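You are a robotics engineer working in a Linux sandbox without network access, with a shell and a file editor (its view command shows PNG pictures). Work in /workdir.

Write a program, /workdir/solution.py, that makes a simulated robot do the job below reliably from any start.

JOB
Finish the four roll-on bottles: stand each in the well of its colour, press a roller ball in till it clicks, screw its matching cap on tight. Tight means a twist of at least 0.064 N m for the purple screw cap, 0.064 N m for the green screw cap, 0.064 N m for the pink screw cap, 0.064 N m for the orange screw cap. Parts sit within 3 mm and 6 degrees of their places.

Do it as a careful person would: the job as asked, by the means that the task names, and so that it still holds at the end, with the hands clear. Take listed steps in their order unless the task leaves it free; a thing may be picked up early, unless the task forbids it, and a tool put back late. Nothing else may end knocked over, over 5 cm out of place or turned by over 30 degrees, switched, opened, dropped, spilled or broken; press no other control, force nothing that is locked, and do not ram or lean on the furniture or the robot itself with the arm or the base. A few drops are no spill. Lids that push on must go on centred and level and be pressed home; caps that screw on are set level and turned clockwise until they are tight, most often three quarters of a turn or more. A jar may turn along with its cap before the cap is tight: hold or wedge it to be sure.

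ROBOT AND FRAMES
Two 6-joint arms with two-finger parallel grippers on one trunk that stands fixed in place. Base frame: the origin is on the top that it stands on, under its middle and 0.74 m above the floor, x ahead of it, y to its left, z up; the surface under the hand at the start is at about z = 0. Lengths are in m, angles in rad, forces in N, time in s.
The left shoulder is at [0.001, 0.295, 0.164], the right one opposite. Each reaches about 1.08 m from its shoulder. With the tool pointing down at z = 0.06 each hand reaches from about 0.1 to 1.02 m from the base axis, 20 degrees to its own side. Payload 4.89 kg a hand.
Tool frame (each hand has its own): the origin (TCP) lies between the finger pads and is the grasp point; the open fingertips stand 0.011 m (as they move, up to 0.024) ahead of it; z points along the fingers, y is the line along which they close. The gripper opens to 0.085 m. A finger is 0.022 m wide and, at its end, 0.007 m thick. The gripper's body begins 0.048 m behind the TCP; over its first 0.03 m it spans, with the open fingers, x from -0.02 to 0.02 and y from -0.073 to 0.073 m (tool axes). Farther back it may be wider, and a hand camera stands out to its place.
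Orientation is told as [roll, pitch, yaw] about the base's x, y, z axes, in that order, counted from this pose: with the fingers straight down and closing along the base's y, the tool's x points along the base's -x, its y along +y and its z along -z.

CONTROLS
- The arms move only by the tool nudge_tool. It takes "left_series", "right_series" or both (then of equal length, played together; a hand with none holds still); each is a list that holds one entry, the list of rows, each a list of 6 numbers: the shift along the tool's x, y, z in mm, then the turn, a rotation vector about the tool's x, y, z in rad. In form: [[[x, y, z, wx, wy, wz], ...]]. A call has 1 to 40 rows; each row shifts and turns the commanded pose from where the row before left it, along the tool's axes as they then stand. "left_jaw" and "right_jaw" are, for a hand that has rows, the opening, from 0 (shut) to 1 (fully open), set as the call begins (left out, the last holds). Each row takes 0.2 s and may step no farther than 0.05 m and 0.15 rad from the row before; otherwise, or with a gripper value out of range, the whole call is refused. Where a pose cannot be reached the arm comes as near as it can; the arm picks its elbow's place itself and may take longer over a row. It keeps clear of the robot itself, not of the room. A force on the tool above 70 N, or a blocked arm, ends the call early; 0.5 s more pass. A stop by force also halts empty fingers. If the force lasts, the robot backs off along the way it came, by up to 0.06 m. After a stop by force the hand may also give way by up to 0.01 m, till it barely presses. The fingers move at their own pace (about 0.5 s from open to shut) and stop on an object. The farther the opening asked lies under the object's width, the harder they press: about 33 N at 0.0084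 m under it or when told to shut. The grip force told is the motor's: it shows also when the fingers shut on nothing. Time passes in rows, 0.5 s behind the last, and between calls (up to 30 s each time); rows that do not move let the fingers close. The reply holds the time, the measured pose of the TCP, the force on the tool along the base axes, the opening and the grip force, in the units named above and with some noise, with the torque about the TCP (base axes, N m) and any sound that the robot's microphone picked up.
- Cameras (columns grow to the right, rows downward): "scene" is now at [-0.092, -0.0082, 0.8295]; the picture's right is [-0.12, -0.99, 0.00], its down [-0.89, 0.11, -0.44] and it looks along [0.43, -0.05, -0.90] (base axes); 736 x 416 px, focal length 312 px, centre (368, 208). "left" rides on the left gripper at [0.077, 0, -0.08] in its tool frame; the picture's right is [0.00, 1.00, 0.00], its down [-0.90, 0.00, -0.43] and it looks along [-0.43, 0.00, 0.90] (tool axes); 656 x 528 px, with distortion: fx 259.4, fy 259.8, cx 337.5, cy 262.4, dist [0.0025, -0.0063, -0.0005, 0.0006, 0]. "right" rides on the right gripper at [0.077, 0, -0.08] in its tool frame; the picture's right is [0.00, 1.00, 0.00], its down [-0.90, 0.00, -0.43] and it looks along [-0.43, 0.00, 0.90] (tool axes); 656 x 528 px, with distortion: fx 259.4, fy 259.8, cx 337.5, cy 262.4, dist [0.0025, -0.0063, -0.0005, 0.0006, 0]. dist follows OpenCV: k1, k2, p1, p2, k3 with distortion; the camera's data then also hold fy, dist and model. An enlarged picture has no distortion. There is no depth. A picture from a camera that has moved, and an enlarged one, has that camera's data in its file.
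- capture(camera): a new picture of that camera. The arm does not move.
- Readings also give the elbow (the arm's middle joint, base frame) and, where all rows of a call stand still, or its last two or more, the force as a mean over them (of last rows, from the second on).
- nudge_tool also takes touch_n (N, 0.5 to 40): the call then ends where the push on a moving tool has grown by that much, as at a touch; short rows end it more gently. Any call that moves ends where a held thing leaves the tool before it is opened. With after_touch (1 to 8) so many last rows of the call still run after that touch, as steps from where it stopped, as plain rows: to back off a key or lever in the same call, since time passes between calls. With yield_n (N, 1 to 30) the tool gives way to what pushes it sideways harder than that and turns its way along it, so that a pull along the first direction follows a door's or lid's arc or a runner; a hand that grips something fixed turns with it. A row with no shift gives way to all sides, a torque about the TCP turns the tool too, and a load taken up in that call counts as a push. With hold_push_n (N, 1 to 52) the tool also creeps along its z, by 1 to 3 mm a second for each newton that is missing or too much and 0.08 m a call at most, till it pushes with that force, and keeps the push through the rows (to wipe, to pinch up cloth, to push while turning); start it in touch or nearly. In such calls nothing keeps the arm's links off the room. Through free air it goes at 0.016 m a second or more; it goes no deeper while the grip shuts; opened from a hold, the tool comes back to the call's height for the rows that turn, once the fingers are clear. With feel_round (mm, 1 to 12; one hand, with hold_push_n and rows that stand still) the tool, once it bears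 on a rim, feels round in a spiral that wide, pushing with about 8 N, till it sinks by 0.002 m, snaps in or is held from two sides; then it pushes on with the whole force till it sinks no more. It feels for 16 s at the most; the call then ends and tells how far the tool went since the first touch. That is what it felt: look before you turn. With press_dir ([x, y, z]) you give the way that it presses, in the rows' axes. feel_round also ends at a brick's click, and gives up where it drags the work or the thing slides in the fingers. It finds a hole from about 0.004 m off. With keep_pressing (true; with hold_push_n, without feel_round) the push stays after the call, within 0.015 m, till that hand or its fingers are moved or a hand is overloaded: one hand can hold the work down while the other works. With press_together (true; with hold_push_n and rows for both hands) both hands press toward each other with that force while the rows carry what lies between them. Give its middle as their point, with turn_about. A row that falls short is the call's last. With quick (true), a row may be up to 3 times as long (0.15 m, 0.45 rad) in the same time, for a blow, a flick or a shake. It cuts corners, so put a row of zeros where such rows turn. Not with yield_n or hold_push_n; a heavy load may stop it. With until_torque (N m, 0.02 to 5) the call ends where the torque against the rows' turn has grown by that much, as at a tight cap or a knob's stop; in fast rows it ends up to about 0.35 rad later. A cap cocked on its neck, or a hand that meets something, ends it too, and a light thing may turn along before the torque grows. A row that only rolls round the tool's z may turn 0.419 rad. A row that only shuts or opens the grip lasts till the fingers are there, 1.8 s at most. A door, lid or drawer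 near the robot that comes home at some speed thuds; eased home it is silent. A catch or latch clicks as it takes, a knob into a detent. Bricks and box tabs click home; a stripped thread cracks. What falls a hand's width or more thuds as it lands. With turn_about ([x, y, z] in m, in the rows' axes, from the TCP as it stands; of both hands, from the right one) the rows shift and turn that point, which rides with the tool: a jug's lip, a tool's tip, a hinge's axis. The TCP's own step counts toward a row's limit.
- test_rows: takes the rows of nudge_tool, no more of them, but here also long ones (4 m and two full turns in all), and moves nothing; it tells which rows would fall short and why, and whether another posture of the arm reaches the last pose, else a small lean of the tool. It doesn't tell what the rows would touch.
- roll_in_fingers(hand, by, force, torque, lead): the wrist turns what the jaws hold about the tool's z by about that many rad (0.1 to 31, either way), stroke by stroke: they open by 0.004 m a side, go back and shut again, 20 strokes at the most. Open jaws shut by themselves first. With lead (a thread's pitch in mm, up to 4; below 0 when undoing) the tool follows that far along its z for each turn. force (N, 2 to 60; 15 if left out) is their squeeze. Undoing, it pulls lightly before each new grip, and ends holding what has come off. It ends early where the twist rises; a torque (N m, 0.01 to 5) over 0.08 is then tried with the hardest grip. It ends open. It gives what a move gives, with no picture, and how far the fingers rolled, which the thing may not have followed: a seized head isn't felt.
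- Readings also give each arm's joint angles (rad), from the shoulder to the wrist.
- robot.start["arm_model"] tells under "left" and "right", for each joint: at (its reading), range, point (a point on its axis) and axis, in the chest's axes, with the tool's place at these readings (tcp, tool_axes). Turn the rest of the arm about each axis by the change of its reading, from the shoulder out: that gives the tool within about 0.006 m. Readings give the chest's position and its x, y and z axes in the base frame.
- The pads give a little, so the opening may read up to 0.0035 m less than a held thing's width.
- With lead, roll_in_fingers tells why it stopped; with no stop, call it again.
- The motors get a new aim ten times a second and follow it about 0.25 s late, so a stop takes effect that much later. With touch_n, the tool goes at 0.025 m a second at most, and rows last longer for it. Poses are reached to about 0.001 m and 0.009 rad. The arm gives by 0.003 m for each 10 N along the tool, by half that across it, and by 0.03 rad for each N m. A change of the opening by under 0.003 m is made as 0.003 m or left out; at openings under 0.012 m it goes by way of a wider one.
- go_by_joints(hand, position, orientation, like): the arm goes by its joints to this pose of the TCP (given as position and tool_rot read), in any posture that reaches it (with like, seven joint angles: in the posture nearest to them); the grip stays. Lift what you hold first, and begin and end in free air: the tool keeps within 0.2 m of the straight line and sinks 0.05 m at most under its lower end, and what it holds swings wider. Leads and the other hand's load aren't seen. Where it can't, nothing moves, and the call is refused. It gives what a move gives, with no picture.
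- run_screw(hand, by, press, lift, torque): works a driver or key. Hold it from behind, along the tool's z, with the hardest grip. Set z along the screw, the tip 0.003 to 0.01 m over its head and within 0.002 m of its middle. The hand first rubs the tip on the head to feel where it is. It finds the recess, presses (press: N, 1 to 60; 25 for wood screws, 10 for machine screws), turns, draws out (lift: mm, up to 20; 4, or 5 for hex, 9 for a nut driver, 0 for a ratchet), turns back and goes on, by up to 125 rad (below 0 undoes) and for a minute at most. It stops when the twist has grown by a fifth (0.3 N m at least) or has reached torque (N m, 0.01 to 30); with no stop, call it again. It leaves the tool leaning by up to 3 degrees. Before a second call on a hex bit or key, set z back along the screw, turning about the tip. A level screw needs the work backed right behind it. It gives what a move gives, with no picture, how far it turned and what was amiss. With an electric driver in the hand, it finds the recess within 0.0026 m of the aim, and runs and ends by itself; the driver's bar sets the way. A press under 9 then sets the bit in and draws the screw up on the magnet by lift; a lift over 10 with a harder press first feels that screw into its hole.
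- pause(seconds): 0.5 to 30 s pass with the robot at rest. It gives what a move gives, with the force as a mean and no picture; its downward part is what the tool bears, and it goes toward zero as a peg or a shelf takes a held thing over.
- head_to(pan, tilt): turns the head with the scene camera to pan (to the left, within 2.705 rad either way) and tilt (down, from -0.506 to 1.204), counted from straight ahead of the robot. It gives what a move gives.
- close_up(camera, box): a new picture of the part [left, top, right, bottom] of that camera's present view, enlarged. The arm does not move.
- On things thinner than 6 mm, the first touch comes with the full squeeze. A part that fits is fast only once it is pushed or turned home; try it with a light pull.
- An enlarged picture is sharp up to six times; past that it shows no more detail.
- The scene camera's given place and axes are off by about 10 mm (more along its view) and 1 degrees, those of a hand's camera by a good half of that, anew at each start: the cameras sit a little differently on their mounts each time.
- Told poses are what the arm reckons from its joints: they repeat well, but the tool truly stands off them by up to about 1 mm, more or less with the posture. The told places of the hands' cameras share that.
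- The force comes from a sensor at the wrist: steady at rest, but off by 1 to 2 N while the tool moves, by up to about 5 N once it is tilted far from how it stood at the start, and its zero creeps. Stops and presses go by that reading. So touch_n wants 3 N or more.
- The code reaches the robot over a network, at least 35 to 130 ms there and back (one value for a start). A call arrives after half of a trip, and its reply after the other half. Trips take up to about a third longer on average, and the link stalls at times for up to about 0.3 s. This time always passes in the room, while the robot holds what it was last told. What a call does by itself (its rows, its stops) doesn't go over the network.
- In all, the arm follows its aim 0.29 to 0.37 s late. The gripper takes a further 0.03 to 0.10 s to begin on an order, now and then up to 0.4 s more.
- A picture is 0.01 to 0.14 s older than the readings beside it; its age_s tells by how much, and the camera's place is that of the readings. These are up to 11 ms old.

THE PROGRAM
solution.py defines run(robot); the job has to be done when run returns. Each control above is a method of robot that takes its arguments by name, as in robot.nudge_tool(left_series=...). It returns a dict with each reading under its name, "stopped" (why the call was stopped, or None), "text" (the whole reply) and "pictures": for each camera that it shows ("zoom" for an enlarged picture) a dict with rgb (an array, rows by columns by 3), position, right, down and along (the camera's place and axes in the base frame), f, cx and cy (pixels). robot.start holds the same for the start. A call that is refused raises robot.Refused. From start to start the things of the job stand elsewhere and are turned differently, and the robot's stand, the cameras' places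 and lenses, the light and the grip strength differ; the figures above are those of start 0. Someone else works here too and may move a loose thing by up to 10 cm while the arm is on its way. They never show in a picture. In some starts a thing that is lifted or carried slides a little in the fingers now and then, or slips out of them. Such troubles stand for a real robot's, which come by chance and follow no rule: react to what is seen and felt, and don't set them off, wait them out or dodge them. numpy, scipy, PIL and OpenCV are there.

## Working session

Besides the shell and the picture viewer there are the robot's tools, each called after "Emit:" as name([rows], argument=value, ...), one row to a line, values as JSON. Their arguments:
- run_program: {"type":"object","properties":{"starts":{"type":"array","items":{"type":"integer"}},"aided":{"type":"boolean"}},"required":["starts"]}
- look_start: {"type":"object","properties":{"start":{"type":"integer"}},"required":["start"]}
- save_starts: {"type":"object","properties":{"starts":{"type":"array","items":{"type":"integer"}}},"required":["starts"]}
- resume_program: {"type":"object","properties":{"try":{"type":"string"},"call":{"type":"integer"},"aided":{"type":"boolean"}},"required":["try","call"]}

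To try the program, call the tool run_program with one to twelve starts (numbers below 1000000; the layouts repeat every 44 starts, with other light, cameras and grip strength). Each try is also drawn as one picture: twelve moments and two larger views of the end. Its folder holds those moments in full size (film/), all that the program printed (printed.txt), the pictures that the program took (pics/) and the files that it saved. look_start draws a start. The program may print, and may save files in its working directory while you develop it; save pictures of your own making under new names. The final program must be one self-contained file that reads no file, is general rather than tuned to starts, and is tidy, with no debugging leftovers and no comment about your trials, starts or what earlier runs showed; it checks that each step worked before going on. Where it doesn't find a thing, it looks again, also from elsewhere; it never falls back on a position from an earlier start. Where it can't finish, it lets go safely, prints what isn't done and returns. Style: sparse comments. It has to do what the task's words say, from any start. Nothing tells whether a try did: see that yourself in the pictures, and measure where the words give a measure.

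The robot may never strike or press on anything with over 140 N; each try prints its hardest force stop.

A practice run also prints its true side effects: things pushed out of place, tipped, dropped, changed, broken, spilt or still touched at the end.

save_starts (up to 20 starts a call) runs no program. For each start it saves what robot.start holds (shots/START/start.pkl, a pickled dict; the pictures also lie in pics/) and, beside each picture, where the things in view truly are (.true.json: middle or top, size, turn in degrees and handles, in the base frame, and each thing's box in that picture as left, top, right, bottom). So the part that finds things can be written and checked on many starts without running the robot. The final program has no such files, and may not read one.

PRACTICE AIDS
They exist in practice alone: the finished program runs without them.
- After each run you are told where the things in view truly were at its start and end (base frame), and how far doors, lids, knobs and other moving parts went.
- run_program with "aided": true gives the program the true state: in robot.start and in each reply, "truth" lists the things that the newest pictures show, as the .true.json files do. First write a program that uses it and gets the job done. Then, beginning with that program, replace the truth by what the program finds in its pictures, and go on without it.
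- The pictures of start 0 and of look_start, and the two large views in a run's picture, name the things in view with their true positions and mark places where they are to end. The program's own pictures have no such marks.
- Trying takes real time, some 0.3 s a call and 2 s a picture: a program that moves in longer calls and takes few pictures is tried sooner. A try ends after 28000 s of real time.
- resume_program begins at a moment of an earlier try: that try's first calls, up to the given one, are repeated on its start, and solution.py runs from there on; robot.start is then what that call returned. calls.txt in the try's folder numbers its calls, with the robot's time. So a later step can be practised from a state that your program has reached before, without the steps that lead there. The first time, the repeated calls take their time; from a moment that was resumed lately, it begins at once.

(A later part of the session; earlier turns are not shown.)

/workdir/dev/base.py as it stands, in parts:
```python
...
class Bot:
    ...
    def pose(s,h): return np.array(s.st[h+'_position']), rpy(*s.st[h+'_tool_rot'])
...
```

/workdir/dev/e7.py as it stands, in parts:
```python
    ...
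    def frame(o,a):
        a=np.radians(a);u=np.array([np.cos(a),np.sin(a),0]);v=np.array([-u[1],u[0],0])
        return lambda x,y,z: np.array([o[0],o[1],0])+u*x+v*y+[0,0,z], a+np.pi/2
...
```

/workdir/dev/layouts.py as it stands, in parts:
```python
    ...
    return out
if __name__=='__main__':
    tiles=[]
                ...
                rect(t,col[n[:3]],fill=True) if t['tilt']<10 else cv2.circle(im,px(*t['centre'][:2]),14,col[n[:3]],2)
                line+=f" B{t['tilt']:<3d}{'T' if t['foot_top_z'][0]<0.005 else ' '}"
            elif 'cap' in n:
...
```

View /workdir/dev/m.png

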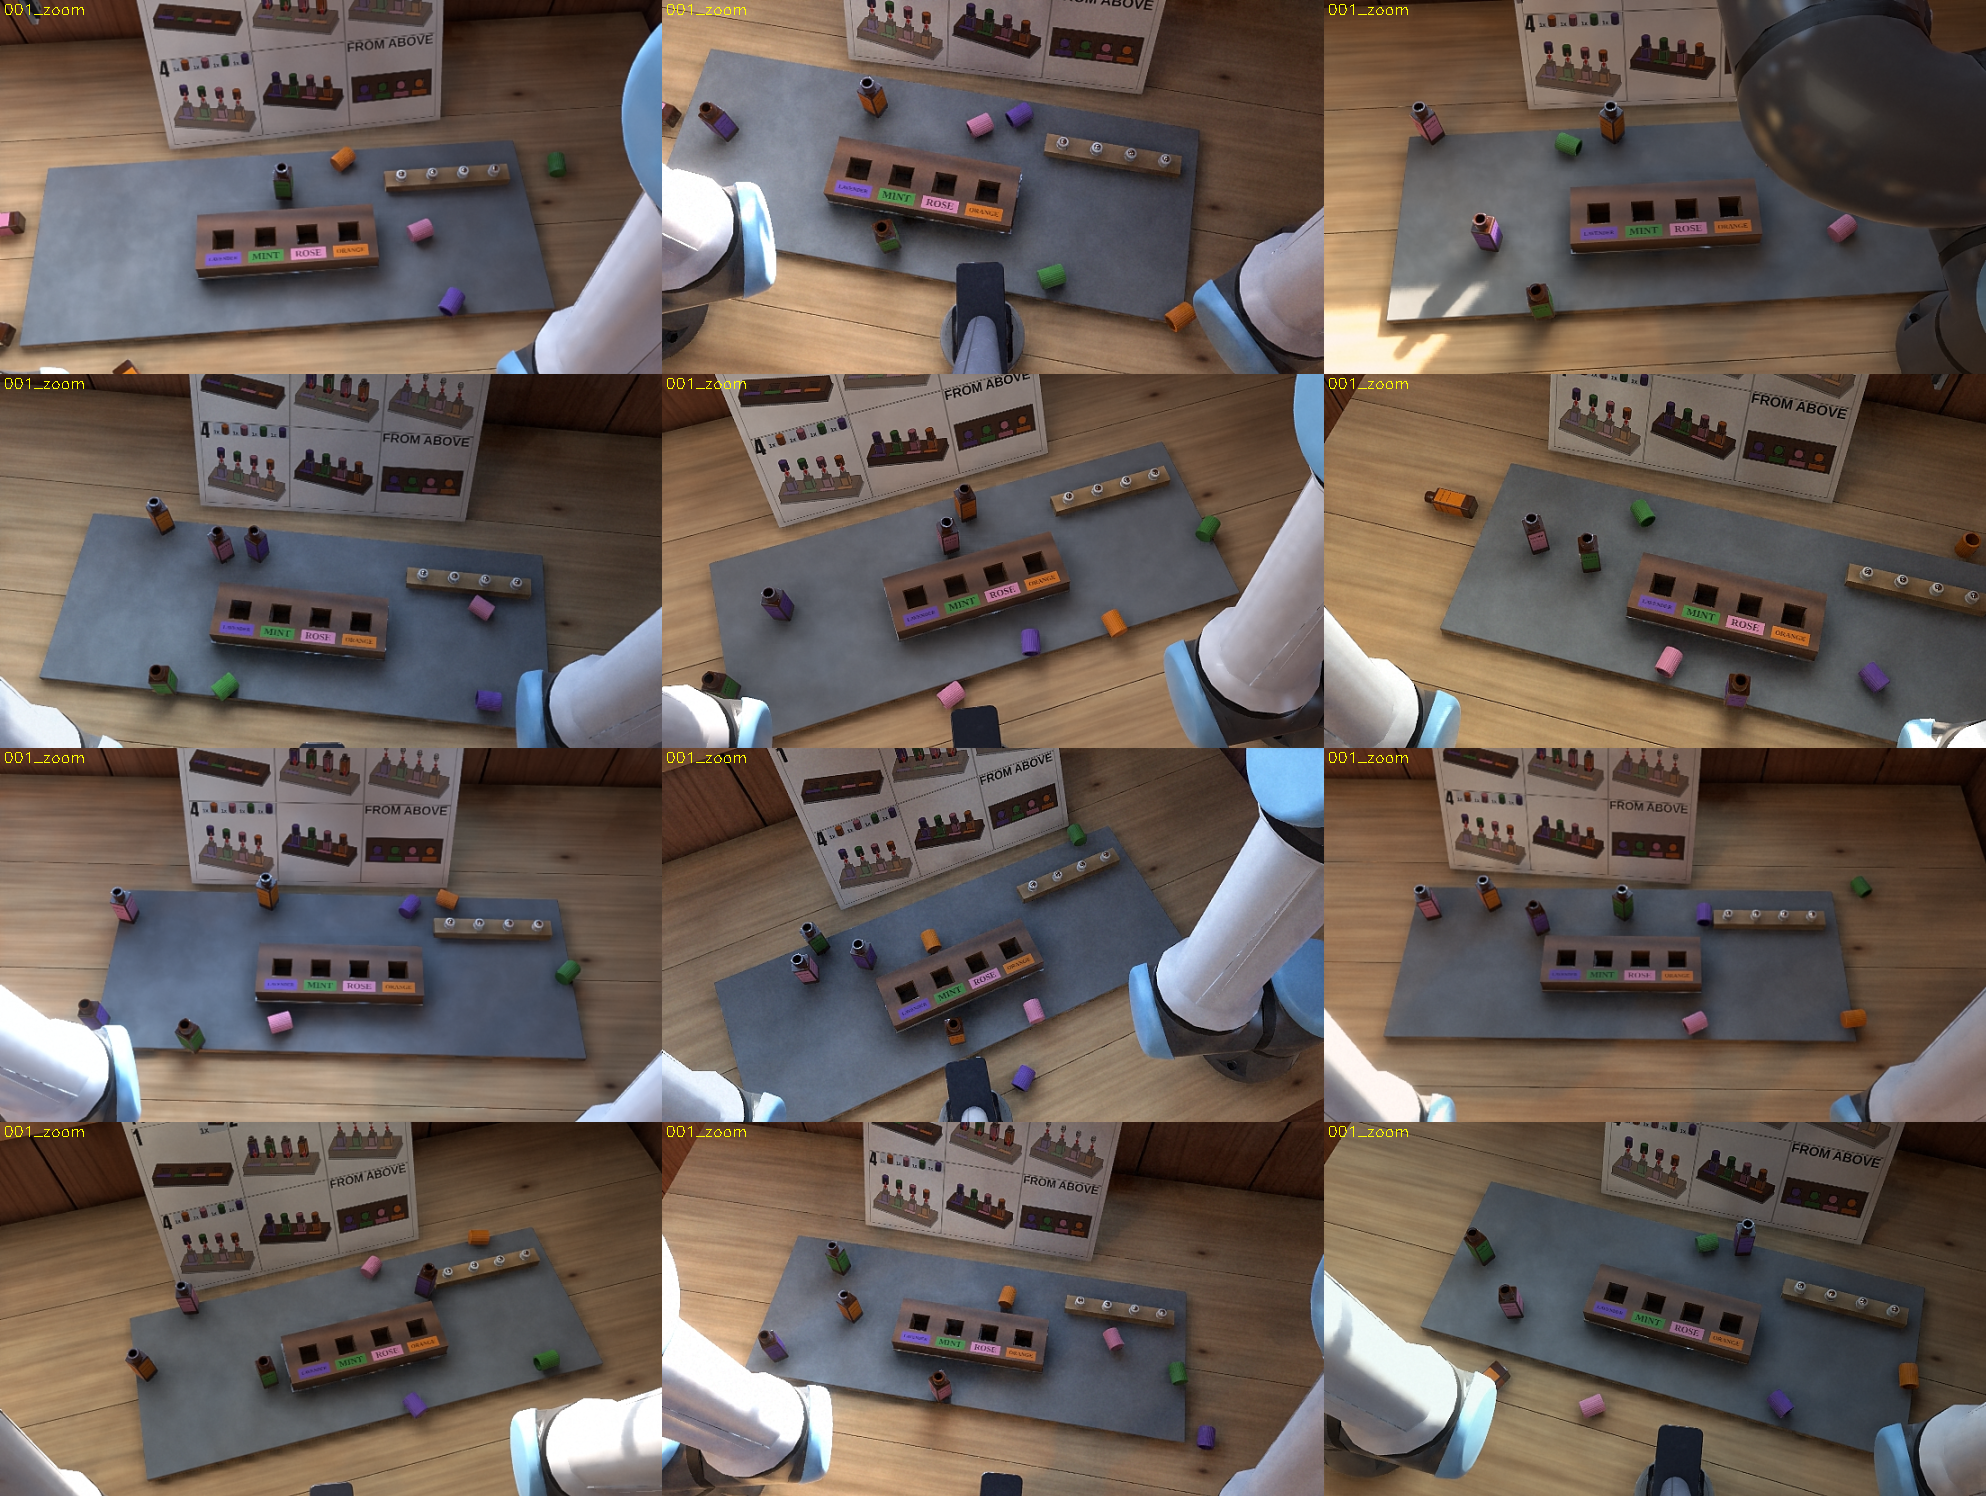

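```bash
mkdir -p /workdir/src; cd /workdir; cat > src/a_head.py <<'EOF'
"""Finish four roll-on bottles: stand each in its well, click a roller ball in, screw its cap on."""
from dataclasses import dataclass, replace
from itertools import product

import cv2
import numpy as np
from scipy.optimize import least_squares
from scipy.spatial.transform import Rotation

MM = 0.001
UP = np.array([0.0, 0.0, 1.0])
SIDE = {"left": 1, "right": -1}
OTHER = {"left": "right", "right": "left"}
COLOURS = ("purple", "green", "pink", "orange")

# The workplace in the block's frame: x along the wells, y toward the leaflet, z up from the table.
BOARD_TOP, BLOCK_TOP, WELL_FLOOR = 0.012, 0.048, 0.024
WELL_X = (np.arange(4) - 1.5) * 0.056
LABEL_Y = -0.028
SOCKETS = np.array([[0.1675 + 0.045 * k, 0.09, 0.031] for k in range(4)])
HALF = {"bottle": np.array([12.5, 12.5, 35.5]) * MM, "cap": np.array([12, 12, 15.5]) * MM,
        "ball": np.array([8, 8, 12]) * MM}
GRIP_WIDTH = {"bottle": 0.025, "cap": 0.024, "ball": 0.014}


class Trouble(Exception):
    """A step did not work out; the caller may look again and retry."""


def unit(v):
    return v / np.linalg.norm(v, axis=-1, keepdims=True)


def wrap(angle):
    return (angle + np.pi) % (2 * np.pi) - np.pi


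def turn(axis, angle):
    return Rotation.from_rotvec(np.multiply.outer(angle, np.eye(3)["xyz".index(axis)])).as_matrix()


def tool_rotation(yaw, tilt=0.0):
    return turn("z", yaw) @ turn("y", tilt) @ np.diag([-1.0, 1.0, -1.0])


@dataclass
class Pose:
    p: np.ndarray
    R: np.ndarray

    def __matmul__(self, other):
        return Pose(self.p + self.R @ other.p, self.R @ other.R)

    def inverse(self):
        return Pose(-self.R.T @ self.p, self.R.T)

    def to_world(self, points):
        return np.asarray(points) @ self.R.T + self.p

    def to_local(self, points):
        return (np.asarray(points) - self.p) @ self.R

    def moved(self, shift):
        return Pose(self.p + shift, self.R)

    def backed(self, distance):
        return self.moved(-distance * self.R[:, 2])

    @property
    def yaw(self):
        return np.arctan2(self.R[1, 0], self.R[0, 0])


def flat_pose(x, y, z, yaw):
    return Pose(np.array([x, y, z], float), turn("z", yaw))


def lying_pose(x, y, z, heading):
    return Pose(np.array([x, y, z], float), turn("z", heading) @ turn("y", np.pi / 2))


def apart(a, b):
    return np.linalg.norm(a.p - b.p), Rotation.from_matrix(a.R.T @ b.R).magnitude()


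@dataclass
class Thing:
    """The pose is at its middle, with z toward the bottle's neck, the cap's top or the ball."""
    kind: str
    index: int
    pose: Pose

    @property
    def key(self):
        return self.kind, self.index

    @property
    def name(self):
        return "roller ball" if self.kind == "ball" else f"{COLOURS[self.index]} {self.kind}"

    @property
    def attitude(self):
        up = self.pose.R[2, 2]
        return "upright" if up > 0.7 else "inverted" if up < -0.7 else "lying"

EOF
cat > src/b_plan.py <<'EOF'

# ---------------------------------------------------------------- arms and obstacles

JOINT_LOW = np.array([-2.9, -1.6, 0.3, -1.1, 0.35, -2.98])
JOINT_HIGH = np.array([2.9, 1.9, 2.8, 4.7, 2.8, 2.98])
WRIST_TO_TCP = 0.242


def arm_base(hand):
    return np.array([0.06, 0.42 * SIDE[hand], 0.164])


def arm_plane(hand, heading):
    c, s, zero = np.cos(heading), np.sin(heading), np.zeros_like(heading)
    return np.stack([c, s, zero], -1), SIDE[hand] * np.stack([s, -c, zero], -1)


def forward(hand, q):
    """Tool positions, tool rotations and link capsules (end, end, radius) for joint angles q."""
    ahead, across = arm_plane(hand, -SIDE[hand] * q[..., 0])
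    lift, bend, flex, tilt, spin = (q[..., i, None] for i in range(1, 6))
    shoulder = arm_base(hand) + 0.138 * across
    elbow = shoulder + 0.425 * (np.sin(lift) * ahead + np.cos(lift) * UP)
    fore = elbow - 0.131 * across
    wrist1 = fore + 0.392 * (np.sin(lift + bend) * ahead + np.cos(lift + bend) * UP)
    dip = lift + bend - flex
    link = np.cos(dip) * ahead - np.sin(dip) * UP
    wrist2 = wrist1 + 0.127 * across
    wrist3 = wrist2 + 0.1 * link
    z = np.cos(tilt) * across - np.sin(tilt) * (np.sin(dip) * ahead + np.cos(dip) * UP)
    x = -np.cos(spin) * link + SIDE[hand] * np.sin(spin) * np.cross(z, link)
    links = [(shoulder - 0.1 * across, shoulder + 0.02 * across, 0.062), (shoulder, elbow, 0.054),
             (elbow + 0.02 * across, fore + 0.01 * across, 0.06), (fore, wrist1, 0.043),
             (wrist1 - 0.02 * across, wrist2, 0.044), (wrist2 - 0.025 * link, wrist3, 0.044),
             (wrist3 - 0.025 * z, wrist3 + 0.1 * z, 0.044)]
    return wrist3 + WRIST_TO_TCP * z, np.stack([x, np.cross(z, x), z], -1), links


def inverse(hand, p, R):
    """Joint angles of the elbow-up posture; NaN where the pose is out of reach."""
    z = R[..., 2]
    w = p - WRIST_TO_TCP * z - arm_base(hand)
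    with np.errstate(invalid="ignore"):
        reach = np.sqrt(w[..., 0] ** 2 + w[..., 1] ** 2 - 0.134 ** 2)
        heading = wrap(np.arctan2(w[..., 1], w[..., 0]) + SIDE[hand] * np.arctan2(0.134, reach))
        ahead, across = arm_plane(hand, heading)
        tilt = np.arccos((z * across).sum(-1))
        dip = np.arctan2(-(z * ahead).sum(-1), -z[..., 2])
        out, high = reach - 0.1 * np.cos(dip), w[..., 2] + 0.1 * np.sin(dip)
        bend = np.arccos((out ** 2 + high ** 2 - 0.425 ** 2 - 0.392 ** 2) / (2 * 0.425 * 0.392))
        lift = np.arctan2(out, high) - np.arctan2(0.392 * np.sin(bend), 0.425 + 0.392 * np.cos(bend))
        link = np.cos(dip)[..., None] * ahead - np.sin(dip)[..., None] * UP
        spin = np.arctan2(SIDE[hand] * (R[..., 0] * np.cross(z, link)).sum(-1), -(R[..., 0] * link).sum(-1))
    return np.stack([-SIDE[hand] * heading, lift, bend, lift + bend - dip, tilt, spin], -1)


def joints_at(hand, poses):
    return inverse(hand, np.array([pose.p for pose in poses]), np.array([pose.R for pose in poses]))


def fingertip(opening):
    return np.interp(opening, [0.02, 0.035, 0.05, 0.085], [0.0244, 0.0232, 0.0212, 0.011])


def hand_spheres(opening):
    """Rows of x, y, z, radius in the tool frame."""
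    gap, tip = opening / 2 / MM, fingertip(opening) / MM
    half = [(x, gap + 3.3, tip - back, 3.5) for x in (-7.5, 0, 7.5) for back in (3.5, 12, 23)]
    half += [(0, gap + 7, tip - back, 7.5) for back in (14, 26, 38)]
    half += [(0, gap + 14, -36, 18), (0, 45, -62, 22), (0, 42, -85, 23), (80, 9, -101, 20)]
    middle = [(0, 0, -70, 24), (0, 0, -112, 42), (-38, 0, -103, 25), (52, 0, -115, 20)]
    return np.array(half + [(x, -y, z, r) for x, y, z, r in half] + middle) * MM


def thing_spheres(kind, pose):
    radius = HALF[kind][0] * (1.3 if kind == "bottle" else 1.1)
    along = np.linspace(-1, 1, 5) * (HALF[kind][2] - 0.6 * radius)
    return np.c_[pose.p + np.outer(along, pose.R[:, 2]), np.full(5, radius)]


def box(frame, x, y, z, margin=0.0):
    """A rounded box is (pose, half sizes, radius)."""
    span = np.array([x, y, z], float)
    return Pose(frame.to_world(span.mean(1)), frame.R), np.diff(span)[:, 0] / 2, margin


def capsule(a, b, radius):
    a, b = np.array(a, float), np.array(b, float)
    z = unit(b - a)
    x = unit(np.cross(z, [0.31, 0.57, 0.76]))
    return Pose((a + b) / 2, np.c_[x, np.cross(z, x), z]), np.array([0, 0, np.linalg.norm(b - a) / 2]), radius


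def thing_box(thing):
    rounding = 0.002 if thing.kind == "bottle" else 0.5 * HALF[thing.kind][0]
    return thing.pose, HALF[thing.kind] - rounding, rounding


def leaflet_box(site):
    face = site @ Pose(np.array([-0.012, 0.162, 0.0]), turn("x", np.radians(63)))
    return box(face, (-0.325, 0.325), (0, 0.3), (-0.08, 0), 0.004)


def fixed_obstacles(site):
    base = flat_pose(0, 0, 0, 0)
    return [box(site, (-2, 2), (-2, 2), (-1, 0)),
            box(site, (-0.35, 0.35), (-0.115, 0.155), (-1, BOARD_TOP)),
            box(site, (-0.122, 0.122), (-0.042, 0.042), (-1, BLOCK_TOP)),
            box(site, (0.145, 0.325), (0.0775, 0.1025), (-1, 0.028)),
            box(site, (-2, 2), (0.42, 2), (-1, 2), 0.02),                # back wall
            box(site, (0.655, 2), (-2, 2), (-1, 2), 0.02),               # side wall
            box(site, (0.575, 1), (-1, -0.21), (0.32, 0.36), 0.02),      # towel bar
            box(site, (0.55, 1), (-1, -0.38), (-1, 0.36), 0.02),         # towel
            leaflet_box(site),
            capsule([0, 0, -0.05], [0, 0, 0.06], 0.06),                  # the head's pole
            box(base, (-0.09, 0.075), (-0.03, 0.03), (0.085, 0.115), 0.01),
            capsule([0.005, 0, 0.1], [-0.09, 0, 0.8], 0.035),
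            capsule([-0.09, -0.04, 0.84], [-0.09, 0.04, 0.84], 0.07)]


def column(hand):
    return capsule(arm_base(hand) - 0.164 * UP, arm_base(hand) + 0.01 * UP, 0.078)


def arm_obstacles(hand, q):
    p, R, links = forward(hand, q)
    return [capsule(a, b, radius + 0.012) for a, b, radius in links] + [
        box(Pose(p, R), (-0.02, 0.02), (-0.07, 0.07), (-0.1, 0.025), 0.015),
        box(Pose(p, R), (-0.055, 0.1), (-0.04, 0.04), (-0.14, -0.08), 0.015)]


def distances(points, boxes):
    """Signed distance from each point to each rounded box."""
    axes = np.stack([pose.R for pose, _, _ in boxes], -1).astype(np.float32)
    origins = np.stack([pose.p @ pose.R for pose, _, _ in boxes], -1).astype(np.float32)
    halves = np.stack([half for _, half, _ in boxes], -1).astype(np.float32)
    flat = points.reshape(-1, 3).astype(np.float32)
    over = [np.abs(flat @ axes[:, i] - origins[i]) - halves[i] for i in range(3)]
    outside = np.sqrt(sum(np.maximum(o, 0) ** 2 for o in over))
    inside = np.minimum(np.maximum(np.maximum(over[0], over[1]), over[2]), 0)
    radii = np.array([radius for _, _, radius in boxes], np.float32)
    return (outside + inside - radii).reshape(points.shape[:-1] + (len(boxes),))


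def segment_distance(points, a, b):
    span = (b - a)[:, None]
    offset = points - a[:, None]
    share = np.clip((offset * span).sum(-1) / (span * span).sum(-1), 0, 1)
    return np.linalg.norm(offset - share[..., None] * span, axis=-1)


def clearance(hand, q, spheres, obstacles):
    """The least gap that the arm and its hand keep at each posture; -1 outside the joints' range."""
    gaps = np.full(len(q), -1.0)
    valid = np.flatnonzero(((q > JOINT_LOW) & (q < JOINT_HIGH)).all(-1))
    for start in range(0, len(valid), 100):
        part = valid[start:start + 100]
        p, R, links = forward(hand, q[part])
        points, radii = [p[:, None] + spheres[:, :3] @ R.transpose(0, 2, 1)], [spheres[:, 3]]
        for (a, b, radius), count in zip(links[::-1], (4, 3, 4, 9, 4, 8, 2)):
            points.append(a[:, None] + np.linspace(0, 1, count)[:, None] * (b - a)[:, None])
            radii.append(np.full(count, radius))
        points, radii = np.concatenate(points, 1), np.concatenate(radii)
        gap = distances(points, obstacles).min(-1) - radii
        tool, wrist = len(spheres), len(spheres) + 11
        gap[:, :wrist] = np.minimum(gap[:, :wrist], distances(points[:, :wrist], [column(hand)])[..., 0] - radii[:wrist])
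        for (a, b, radius), count in zip(links, (wrist, wrist, tool, tool, tool)):
            own = segment_distance(points[:, :count], a, b) - radii[:count] - radius - 0.008
            gap[:, :count] = np.minimum(gap[:, :count], own)
        gaps[part] = gap.min(-1)
    return gaps


def straight(a, b, step=0.045, swing=0.14):
    """Poses from a (left out) to b."""
    vector = Rotation.from_matrix(a.R.T @ b.R).as_rotvec()
    count = max(1, int(np.ceil(max(np.linalg.norm(b.p - a.p) / step, np.linalg.norm(vector) / swing))))
    return [Pose(a.p + share * (b.p - a.p), a.R @ Rotation.from_rotvec(share * vector).as_matrix())
            for share in np.arange(1, count + 1) / count]


def by_joints(hand, a, b, step=0.045, swing=0.14):
    """Poses along the straight line in joint space from a (left out) to b."""
    share = np.linspace(0, 1, 41)
    p, R, _ = forward(hand, a + share[:, None] * (b - a))
    turns = Rotation.from_matrix(R[:-1].transpose(0, 2, 1) @ R[1:]).magnitude()
    effort = np.r_[0, np.cumsum(np.maximum(np.linalg.norm(np.diff(p, axis=0), axis=1) / step, turns / swing) + 1e-9)]
    share = np.interp(np.linspace(0, effort[-1], int(np.ceil(effort[-1])) + 1)[1:], effort, share)
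    p, R, _ = forward(hand, a + share[:, None] * (b - a))
    return [Pose(*pair) for pair in zip(p, R)]


def lowest_point(pose, spheres):
    return (pose.to_world(spheres[:, :3])[:, 2] - spheres[:, 3]).min()


def plan_route(hand, start, goal, spheres, obstacles, rng):
    """Poses that lead from start to goal clear of everything, or None."""
    ends = clearance(hand, joints_at(hand, [start, goal]), spheres, obstacles)

    def is_clear(route, margin):
        fine = [pose for a, b in zip([start] + route, route) for pose in straight(a, b, 0.016, 0.075)]
        q = joints_at(hand, [start] + fine)
        if not np.abs(np.diff(q, axis=0)).max() < 0.25:
            return False
        needed = np.full(len(fine), margin)
        for end, gap in zip((start, goal), ends):
            away = np.array([np.linalg.norm(pose.p - end.p) + 0.1 * np.abs(pose.R - end.R).max() for pose in fine])
            needed = np.minimum(needed, gap - 0.002 + 0.1 * away)
        return (clearance(hand, q[1:], spheres, obstacles) >= needed).all()

    def raised(pose, floor):
        return pose.moved(max(0.0, floor - lowest_point(pose, spheres)) * UP)

    def through(floor, stops):
        first, last = raised(start, floor), raised(goal, floor)
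        q = joints_at(hand, [first] + stops + [last])
        if np.isnan(q).any():
            return None
        middle = [pose for a, b in zip(q, q[1:]) for pose in by_joints(hand, a, b)]
        if min(lowest_point(pose, spheres) for pose in middle) < min(floor, 0.095) - 0.002:
            return None
        return (straight(start, first) if first.p[2] > start.p[2] else []) + middle + (
            straight(last, goal) if last.p[2] > goal.p[2] else [])

    distance, angle = apart(start, goal)
    if distance < 0.08 and angle < 0.5 and is_clear(straight(start, goal), 0.008):
        return straight(start, goal)
    for floor in (0.1, 0.115, 0.135, 0.17, 0.22, 0.3):
        route = through(floor, [])
        if route and is_clear(route, 0.012):
            return route
    for attempt in range(120):
        stops = []
        for share in ((0.5,), (0.2, 0.8))[attempt % 2]:
            p = start.p + share * (goal.p - start.p) + rng.normal(0, [0.1, 0.1, 0.04])
            p[2] = max(p[2], rng.uniform(0.16, 0.4))
            stops.append(Pose(p, tool_rotation(rng.uniform(-2.2, 2.2), rng.normal(0, 0.25))))
        if clearance(hand, joints_at(hand, stops), spheres, obstacles).min() > 0.02:
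            route = through(rng.choice([0.0, 0.1, 0.1, 0.15, 0.22]), stops)
            if route and is_clear(route, 0.012 if attempt < 60 else 0.005):
                return route
    return None


# ---------------------------------------------------------------- grasps and places

APPROACH = 0.055


@dataclass
class Grasp:
    hand: str
    tool: Pose
    width: float
    opening: float
    cost: float


def grasp_shapes(thing, leans, spins):
    """Tool poses round a thing, with width and cost. The lean is the hand's angle from the thing's z."""
    along = {"bottle": 4, "cap": 1, "ball": 2.6}[thing.kind] * MM
    pinch = thing.pose.p + along * thing.pose.R[:, 2]
    for lean, spin in product(leans, spins):
        R = thing.pose.R @ tool_rotation(spin, lean)
        if R[2, 2] > -0.45 or abs(R[2, 1]) > 0.55:
            continue
        for depth in (3,) if thing.kind == "ball" else (6, 3.5, 1):
            if thing.kind == "cap" and depth < 3 and abs(np.sin(2 * lean)) < 0.8:
                continue
            tool = Pose(pinch + (depth * MM - fingertip(GRIP_WIDTH[thing.kind])) * R[:, 2], R)
            yield tool, GRIP_WIDTH[thing.kind], 0.1 * (6 - depth) + 4 * abs(R[2, 1])


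def end_grasp_shapes(cap):
    """A lying cap taken by its two ends, for when its sides cannot be reached."""
    axis = cap.pose.R[:, 2]
    for flip, tilt, shift, depth in product((0, np.pi), np.radians([0, 25, -25]), (0, 5, -5), (6, 2, -1)):
        R = tool_rotation(np.arctan2(axis[1], axis[0]) + np.pi / 2 + flip, tilt)
        width = 2 * HALF["cap"][2]
        p = cap.pose.p + shift * MM * R[:, 0] + (depth * MM - fingertip(width)) * R[:, 2]
        yield Pose(p, R), width, 1 + 0.15 * (6 - depth) + 0.1 * abs(shift)


def candidate_shapes(thing, purpose):
    """purpose: "seat" (along the axis, for fitting), "tip" (for a quarter turn) or "shift"."""
    count = 4 if thing.kind == "bottle" else 12 if thing.attitude == "lying" else 24
    spins = np.arange(count) * 2 * np.pi / count
    if purpose == "seat":
        return list(grasp_shapes(thing, [0.0], spins))
    if purpose == "tip":
        leans = np.radians([45, -45, 38, -38, 52, -52, 60, -60])
        leans = np.pi - leans if thing.attitude == "inverted" else leans
        return [(tool, width, cost + 2 * abs(-tool.R[2, 2] - 0.707))
                for tool, width, cost in grasp_shapes(thing, leans, spins) if abs(tool.R[2, 1]) < 0.1]
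    shapes = list(grasp_shapes(thing, np.radians(np.arange(-180, 180, 15)), spins[::2] if count == 24 else spins))
    if thing.attitude != "lying":
        shapes = [shape for shape in shapes if abs(shape[0].R[2, 1]) < 0.1]
    elif thing.kind == "cap":
        shapes += end_grasp_shapes(thing)
    return [(tool, width, cost + 4 * (1 + tool.R[2, 2])) for tool, width, cost in shapes]


def stroke_clearance(hand, tools, opening, obstacles, lift=0.06):
    """For each tool pose, the least gap on the way in along z and on the way up."""
    spheres = hand_spheres(opening)
    p, R = np.array([tool.p for tool in tools]), np.array([tool.R for tool in tools])
    q = inverse(hand, p, R)
    gap = clearance(hand, q, spheres, obstacles)
    for back, rise, spare in ((APPROACH, 0, 0.004), (0, lift, 0.004), (0.02, 0, 0), (0, 0.02, 0)):
        ok = np.flatnonzero(gap > 0)
        other = inverse(hand, p[ok] - back * R[ok, :, 2] + rise * UP, R[ok])
        gap[ok] = np.where(np.abs(other - q[ok]).max(-1) < 1, np.minimum(
            gap[ok], clearance(hand, other, spheres, obstacles) - spare), -1)
    return gap, q


def find_grasps(hand, thing, purpose, obstacles):
    shapes = candidate_shapes(thing, purpose)
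    found = []
    for spare, penalty in ((0.016, 0), (0.007, 1.0)):
        for width in {width for _, width, _ in shapes}:
            group = [shape for shape in shapes if shape[1] == width]
            gaps, q = stroke_clearance(hand, [tool for tool, _, _ in group], width + spare, obstacles)
            found += [Grasp(hand, tool, width, width + spare, cost + penalty + 250 * max(0, 0.006 - gap) + strain)
                      for (tool, _, cost), gap, strain in zip(group, gaps, awkwardness(q)) if gap > 0.0015]
        if len(found) > 3:
            break
    return sorted(found, key=lambda grasp: grasp.cost)


def awkwardness(q):
    return 0.15 * np.abs(q[:, 5]) + 4 * np.maximum(np.abs(q[:, 5]) - 2.6, 0) + 4 * np.maximum(q[:, 2] - 2.6, 0)


def free_spots(site, obstacles, near):
    """Roomy places on the board with their costs, the best first."""
    grid = np.array(list(product(np.arange(-0.3, 0.301, 0.03), np.arange(-0.075, 0.11, 0.03), [0.03])))
    points = site.to_world(grid)
    room = distances(points, obstacles[2:]).min(-1)
    cost = 2 * np.linalg.norm(points - near, axis=1) + 40 * np.maximum(0.075 - room, 0)
    cost += 8 * np.maximum(0.24 - points[:, 0], 0)
    chosen = []
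    for k in np.argsort(cost):
        if room[k] > 0.035 and all(np.linalg.norm(points[k] - points[j]) > 0.05 for j in chosen):
            chosen.append(k)
    return [(points[k] * [1, 1, 0], cost[k]) for k in chosen[:14]]


def find_rests(grasp, thing, purpose, site, obstacles):
    """Where and how to set a grasped thing down on the board: (cost, tool pose, thing) triples."""
    held = grasp.tool.inverse() @ thing.pose
    axis = held.R[:, 2]
    attitude = thing.attitude
    if purpose == "tip":
        attitude = "upright" if attitude == "lying" else "lying"
    wanted = {"upright": 1, "lying": 0, "inverted": -1}[attitude]
    tilts = [0.0] if abs(axis[1]) > 0.7 else wrap(np.arctan2(-axis[0], -axis[2]) * -1 + np.arange(4) * np.pi / 2)
    tilts = [t for t in tilts if abs(t) < 1.15 and abs((tool_rotation(0, t) @ axis)[2] - wanted) < 0.2]
    height = BOARD_TOP + HALF[thing.kind][0 if attitude == "lying" else 2]
    options = []
    for (spot, cost), yaw, tilt in product(free_spots(site, obstacles, thing.pose.p), np.arange(-6, 6) * np.pi / 6, tilts):
        R = tool_rotation(yaw, tilt)
        options.append((cost, Pose(spot + height * UP - R @ held.p, R)))
    if not options:
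        return []
    gaps, q = stroke_clearance(grasp.hand, [tool for _, tool in options], grasp.width + 0.014, obstacles)
    travel = np.abs(q - joints_at(grasp.hand, [grasp.tool])).max(-1)
    rests = [(cost + strain + 0.3 * way + 250 * max(0, 0.005 - gap), tool, replace(thing, pose=tool @ held))
             for (cost, tool), gap, way, strain in zip(options, gaps, travel, awkwardness(q)) if gap > 0.0015]
    return sorted(rests, key=lambda rest: rest[0])

EOF
cat > dev/p1.py <<'EOF'
import sys,time; sys.path.insert(0,'dev')
exec(open('src/a_head.py').read()+open('src/b_plan.py').read())
from layouts import things as truth
IDX={'lav':0,'pur':0,'min':1,'gre':1,'ros':2,'pin':2,'ora':3}
def layout(s):
    T=truth(s)
    balls=sorted([t for t in T if 'ball' in t['name']],key=lambda t:-t['centre'][1])
    site=flat_pose(0,0,0,np.radians(balls[0]['yaw'])); site.p=np.array(balls[0]['centre'])-site.R@SOCKETS[0]; site.p[2]=0
    out=[]
    for t in T:
        n=t['name']
        if 'oil bottle' in n or 'cap' in n.split():
            k='bottle' if 'bottle' in n else 'cap'; a=np.radians(t['yaw'])
            if t['tilt']<45: P=flat_pose(*t['centre'],a)
            elif t['tilt']>135: P=Pose(np.array(t['centre']),turn('x',np.pi))
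            else: P=lying_pose(*t['centre'],a+np.pi/2)
            if k=='bottle': P.p[2]=t['foot_top_z'][0]+(0.0355 if t['tilt']<45 else .0125)
            if not any(o.key==(k,IDX[n[:3]]) for o in out): out.append(Thing(k,IDX[n[:3]],P))
    out+=[Thing('ball',k,Pose(site.to_world(SOCKETS[k]),site.R)) for k in range(4)]
    return site,out
if __name__=='__main__':
  for s in map(int,sys.argv[1:]) if sys.argv[1:] else range(44):
    site,T=layout(s); line=f'{s:2d} '; t0=time.time()
    for t in T:
        obs=fixed_obstacles(site)+[thing_box(o) for o in T if o is not t and not (t.kind!='bottle' and o.kind=='bottle') and not (t.kind=='cap' and o.kind=='ball')]
        vs=[t] if t.attitude!='lying' else [replace(t,pose=Pose(t.pose.p,turn('z',a)@t.pose.R)) for a in (0,np.pi/2,np.pi,-np.pi/2)]
        line+=' '+t.kind[:2]+':'
        for v in vs:
            code='X'
            for purpose in (['seat','shift'] if v.attitude=='upright' else ['tip','shift']):
                hs=[]
                for h in SIDE:
                    o=obs+[column(OTHER[h])]
                    G=find_grasps(h,v,purpose,o)
                    if G and (purpose=='seat' or any(find_rests(g,v,purpose,site,o) for g in G[:4])): hs.append(h)
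                if hs: code={'seat':'s','tip':'t','shift':'M'}[purpose]; break
            line+=code
    print(line,len(T),round(time.time()-t0,1),flush=True)
EOF
time python3 dev/p1.py 0 1 2 3
```

```text
 0  bo:s bo:s bo:s bo:s ca:ttMt ca:tMMM ca:Mttt ca:MttM ba:s ba:s ba:s ba:s 12 1.8
 1  bo:tttM bo:s bo:tttM bo:tttt ca:tMtt ca:Mttt ca:tttt ca:ttMM ba:s ba:s ba:s ba:s 12 2.3
 2  bo:s bo:s bo:tMMt bo:s ca:ttMM ca:MMtt ca:tttM ca:MMMt ba:s ba:s ba:s ba:s 12 1.9
 3  bo:s bo:s bo:s bo:s ca:tMtM ca:tMtt ca:tttM ca:MttM ba:s ba:s ba:s ba:s 12 1.6
real	0m8.206s
user	0m7.456s
sys	0m0.779s
```

```bash
cd /workdir; sed -i 's/wrap(np.arctan2(-axis\[0\], -axis\[2\]) \* -1 + np.arange(4) \* np.pi \/ 2)/wrap(np.arange(4) * np.pi \/ 2 - np.arctan2(-axis[0], -axis[2]))/' src/b_plan.py; time python3 dev/p1.py
```

```text
 0  bo:s bo:s bo:s bo:s ca:ttMt ca:tMMM ca:Mttt ca:MttM ba:s ba:s ba:s ba:s 12 1.8
 1  bo:tttM bo:s bo:tttM bo:tttt ca:tMtt ca:Mttt ca:tttt ca:ttMM ba:s ba:s ba:s ba:s 12 2.4
 2  bo:s bo:s bo:tMMt bo:s ca:ttMM ca:MMtt ca:tttM ca:MMMt ba:s ba:s ba:s ba:s 12 2.0
 3  bo:s bo:s bo:s bo:s ca:tMtM ca:tMtt ca:tttM ca:MttM ba:s ba:s ba:s ba:s 12 1.7
 4  bo:s bo:s bo:s bo:s ca:ttMM ca:tMtt ca:tMMM ba:s ba:s ba:s ba:s 11 1.6
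 5  bo:s bo:s bo:s bo:s ca:tttt ca:tMtt ca:MXMX ca:tttM ba:s ba:s ba:s ba:s 12 1.7
 6  bo:s bo:s bo:s bo:Mttt ca:Mttt ca:MttM ca:tttt ca:X ba:s ba:s ba:s ba:s 12 2.1
 7  bo:s bo:s bo:s bo:s ca:tMMt ca:tMMt ca:tMMt ca:MMtt ba:s ba:s ba:s ba:s 12 2.0
 8  bo:s bo:s bo:s bo:s ca:MttM ca:tMMM ca:tttt ca:MMtM ba:s ba:s ba:s ba:s 12 1.8
 9  bo:s bo:s bo:s bo:s ca:tMtM ca:tMMt ca:tttt ca:ttMt ba:s ba:s ba:s ba:s 12 1.7
10  bo:s bo:s bo:s bo:s ca:tttt ca:tMMt ca:ttMM ca:MMMt ba:s ba:s ba:s ba:s 12 1.7
11  bo:s bo:s bo:s bo:s ca:ttMM ca:tMtt ca:tttt ca:tttM ba:s ba:s ba:s ba:s 12 1.7
12  bo:s bo:s bo:s bo:tMMt ca:tttM ca:MMtt ca:tttM ca:Mttt ba:s ba:s ba:s ba:s 12 1.9
13  bo:s bo:s bo:s bo:tttM ca:Mttt ca:tMMt ca:MMtt ca:tMMM ba:s ba:s ba:s ba:s 12 2.3
14  bo:s bo:s bo:s bo:s ca:MMtt ca:Mttt ca:MttM ca:ttMM ba:s ba:s ba:s ba:s 12 1.9
15  bo:MMtt bo:s bo:s bo:s ca:tMtt ca:MtMM ca:tMMM ca:XXXX ba:s ba:s ba:s ba:s 12 2.2
16  bo:s bo:s bo:s bo:tttt ca:MttM ca:MMtt ca:MttM ba:s ba:s ba:s ba:s 11 1.5
17  bo:s bo:s bo:s bo:s ca:ttMt ca:tMMt ca:tttt ca:MtMt ba:s ba:s ba:s ba:s 12 1.7
18  bo:s bo:s bo:s bo:s ca:tMtt ca:ttMt ca:MttM ca:XXXX ba:s ba:s ba:s ba:s 12 1.6
19  bo:s bo:s bo:s bo:s ca:ttMt ca:tMMM ca:tttt ca:tttt ba:s ba:s ba:s ba:s 12 1.3
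20  bo:s bo:s bo:s bo:s ca:tttt ca:tMMt ca:Mttt ca:ttMt ba:s ba:s ba:s ba:s 12 1.6
21  bo:s bo:s bo:s bo:s ca:Mttt ca:MXMM ca:XMXM ca:tMtt ba:s ba:s ba:s ba:s 12 1.7
22  bo:s bo:M bo:s bo:s ca:Mttt ca:MMtM ca:tttt ca:tttt ba:s ba:s ba:s ba:s 12 1.5
23  bo:s bo:s bo:s bo:s ca:tMtt ca:tMtt ca:MMtt ba:s ba:s ba:s ba:s 11 1.3
24  bo:s bo:s bo:s bo:s ca:t ca:tttM ca:MtMt ca:MMMt ba:s ba:s ba:s ba:s 12 1.6
25  bo:s bo:s bo:tMtM bo:s ca:tMtt ca:tttt ca:Mttt ca:tttt ba:s ba:s ba:s ba:s 12 2.0
26  bo:s bo:s bo:s bo:s ca:tttt ca:tMMM ca:MttM ca:MMtt ba:s ba:s ba:s ba:s 12 2.3
27  bo:s bo:s bo:XXXX bo:s ca:ttMM ca:MMtt ca:ttMM ca:tttt ba:s ba:s ba:s ba:s 12 1.8
28  bo:tXMX bo:s bo:s bo:s ca:MMtM ca:tMMt ca:tttt ca:MtMt ba:s ba:s ba:s ba:s 12 2.4
29  bo:s bo:s bo:s bo:s ca:t ca:tMMM ca:MMtt ca:ttMt ba:s ba:s ba:s ba:s 12 1.6
30  bo:ttMt bo:s bo:s bo:MMtt ca:tMtM ca:MMtt ca:tttM ca:Mttt ba:s ba:s ba:s ba:s 12 2.3
31  bo:s bo:s bo:s bo:s ca:tttt ca:ttMt ca:tMMt ca:Mttt ba:s ba:s ba:s ba:s 12 1.9
32  bo:s bo:s bo:M bo:Mttt ca:tttt ca:XXXX ca:tttt ca:Mttt ba:s ba:s ba:s ba:s 12 1.6
33  bo:s bo:s bo:s bo:s ca:tMtt ca:MMtM ca:ttMM ca:tMMt ba:s ba:s ba:s ba:s 12 1.5
34  bo:s bo:s bo:s bo:s ca:tttt ca:tMtt ca:tttt ca:t ba:s ba:s ba:s ba:s 12 1.0
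35  bo:s bo:s bo:s bo:MMtt ca:ttMM ca:tMtt ca:tttM ca:ttMt ba:s ba:s ba:s ba:s 12 1.7
36  bo:s bo:s bo:tMtt bo:s ca:ttMt ca:MttM ca:tttt ca:MtMM ba:s ba:s ba:s ba:s 12 1.8
37  bo:s bo:s bo:s bo:s ca:MMMt ca:XXXX ca:tMMM ca:tttM ba:s ba:s ba:s ba:s 12 1.5
38  bo:s bo:s bo:MMtM ca:MMMt ca:tMtt ca:Mttt ca:tMtt ba:s ba:s ba:s ba:s 11 1.8
39  bo:s bo:tttt bo:s bo:s ca:tttt ca:tMMt ca:tttM ca:tttt ba:s ba:s ba:s ba:s 12 1.5
40  bo:s bo:tttM bo:s ca:tMtt ca:tttt ca:tMMt ca:t ba:s ba:s ba:s ba:s 11 1.6
41  bo:s bo:s bo:s bo:s ca:Mttt ca:MMtt ca:ttMt ca:tMMM ba:s ba:s ba:s ba:s 12 1.6
42  bo:s bo:s bo:s ca:tttt ca:MMtt ca:tttt ca:MMtt ba:s ba:s ba:s ba:s 11 1.7
43  bo:s bo:XXXX bo:s bo:s ca:MMtt ca:tMtt ca:tMMt ca:MMtt ba:s ba:s ba:s ba:s 12 1.7
real	1m18.324s
user	1m11.324s
sys	0m6.397s
```

```bash
cd /workdir; cat > dev/p2.py <<'EOF'
import sys; sys.path.insert(0,'dev')
from p1 import *
NAMES='table board block rack backwall sidewall bar towel leaflet foot clamp pole head'.split()
for s,kind,i in [(5,'cap',2),(6,'cap',3),(15,'cap',3),(18,'cap',3),(21,'cap',1),(21,'cap',2),(22,'bottle',1),(27,'bottle',2),(28,'bottle',0),(32,'bottle',2),(32,'cap',1),(37,'cap',1),(43,'bottle',1)]:
    site,T=layout(s); t=[o for o in T if o.key==(kind,i)][0]
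    others=[o for o in T if o is not t and not (t.kind!='bottle' and o.kind=='bottle') and not (t.kind=='cap' and o.kind=='ball')]
    obs=fixed_obstacles(site)+[thing_box(o) for o in others]; names=NAMES+[o.name for o in others]
    d=distances(t.pose.p[None],obs)[0]; k=np.argsort(d)[:4]
    lf=[x for x in truth(s) if 'leaflet' in x['name']][0]
    print(s,t.name,t.attitude,'base',t.pose.p.round(3),'site',site.to_local(t.pose.p).round(3),'axis',(site.R.T@t.pose.R[:,2]).round(2),[(names[j],round(float(d[j]),3)) for j in k],'leaf',site.to_local(lf['centre']).round(3)[:2])
    fix=[]
    for j in range(1,len(obs)):
        o=obs[:j]+obs[j+1:]
        if any(find_grasps(h,t,'shift',o+[column(OTHER[h])]) for h in SIDE): fix.append(names[j])
    print('     freed by removing',fix if len(fix)<8 else 'any')
EOF
python3 dev/p2.py
```

```text
5 pink cap lying base [0.115 0.026 0.012] site [-0.075 -0.131  0.012] axis [0.94 0.34 0.  ] [('table', 0.012), ('board', 0.016), ('foot', 0.058), ('clamp', 0.073)] leaf [-0.036  0.285]
     freed by removing any
6 orange cap inverted base [ 0.423 -0.373  0.016] site [0.298 0.181 0.016] axis [ 0.  0. -1.] [('leaflet', -0.013), ('table', 0.016), ('board', 0.026), ('rack', 0.078)] leaf [-0.102  0.295]
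     freed by removing ['leaflet']
15 orange cap lying base [ 0.567 -0.162  0.012] site [0.209 0.22  0.012] axis [-0.22 -0.97  0.  ] [('leaflet', -0.038), ('table', 0.012), ('board', 0.065), ('pink cap', 0.07)] leaf [-0.035  0.279]
     freed by removing ['leaflet']
18 orange cap lying base [ 0.526 -0.321  0.012] site [0.266 0.205 0.012] axis [ 0.97 -0.22  0.  ] [('leaflet', -0.034), ('table', 0.012), ('board', 0.05), ('rack', 0.103)] leaf [-0.014  0.285]
     freed by removing ['leaflet']
21 green cap lying base [ 0.129 -0.038  0.012] site [ 0.038 -0.128  0.012] axis [0.99 0.1  0.  ] [('table', 0.012), ('board', 0.013), ('foot', 0.074), ('clamp', 0.081)] leaf [0.001 0.276]
     freed by removing any
21 pink cap lying base [ 0.41  -0.261  0.024] site [0.294 0.124 0.024] axis [0.67 0.74 0.  ] [('board', 0.012), ('rack', 0.021), ('table', 0.024), ('leaflet', 0.041)] leaf [0.001 0.276]
     freed by removing ['board', 'rack', 'leaflet']
22 green bottle upright base [0.219 0.429 0.048] site [-0.32  -0.037  0.048] axis [0. 0. 1.] [('board', 0.035), ('table', 0.048), ('pink bottle', 0.18), ('orange bottle', 0.193)] leaf [-0.021  0.287]
     freed by removing any
27 pink bottle lying base [0.489 0.28  0.012] site [-0.269  0.204  0.012] axis [0.14 0.99 0.  ] [('leaflet', -0.034), ('table', 0.012), ('board', 0.049), ('backwall', 0.196)] leaf [0.004 0.292]
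     freed by removing ['leaflet']
28 purple bottle lying base [ 0.11  -0.022  0.012] site [ 0.022 -0.177  0.012] axis [0.31 0.95 0.  ] [('table', 0.012), ('foot', 0.052), ('board', 0.062), ('clamp', 0.071)] leaf [0.065 0.286]
     freed by removing any
32 pink bottle upright base [0.211 0.361 0.048] site [-0.308 -0.056  0.048] axis [0. 0. 1.] [('board', 0.035), ('table', 0.048), ('purple bottle', 0.072), ('orange bottle', 0.185)] leaf [0.013 0.287]
     freed by removing any
32 green cap lying base [ 0.539 -0.168  0.012] site [0.261 0.195 0.012] axis [-0.81 -0.59  0.  ] [('leaflet', -0.028), ('table', 0.012), ('board', 0.04), ('rack', 0.093)] leaf [0.013 0.287]
     freed by removing ['leaflet']
37 green cap lying base [ 0.331 -0.292  0.012] site [0.32  0.188 0.012] axis [-0.95 -0.31  0.  ] [('leaflet', 0.003), ('table', 0.012), ('board', 0.033), ('rack', 0.085)] leaf [-0.007  0.29 ]
     freed by removing ['leaflet']
43 green bottle lying base [0.515 0.224 0.012] site [-0.27   0.206  0.012] axis [-0.26  0.97  0.  ] [('leaflet', -0.035), ('table', 0.012), ('board', 0.051), ('pink bottle', 0.169)] leaf [0.025 0.27 ]
     freed by removing ['leaflet']
```

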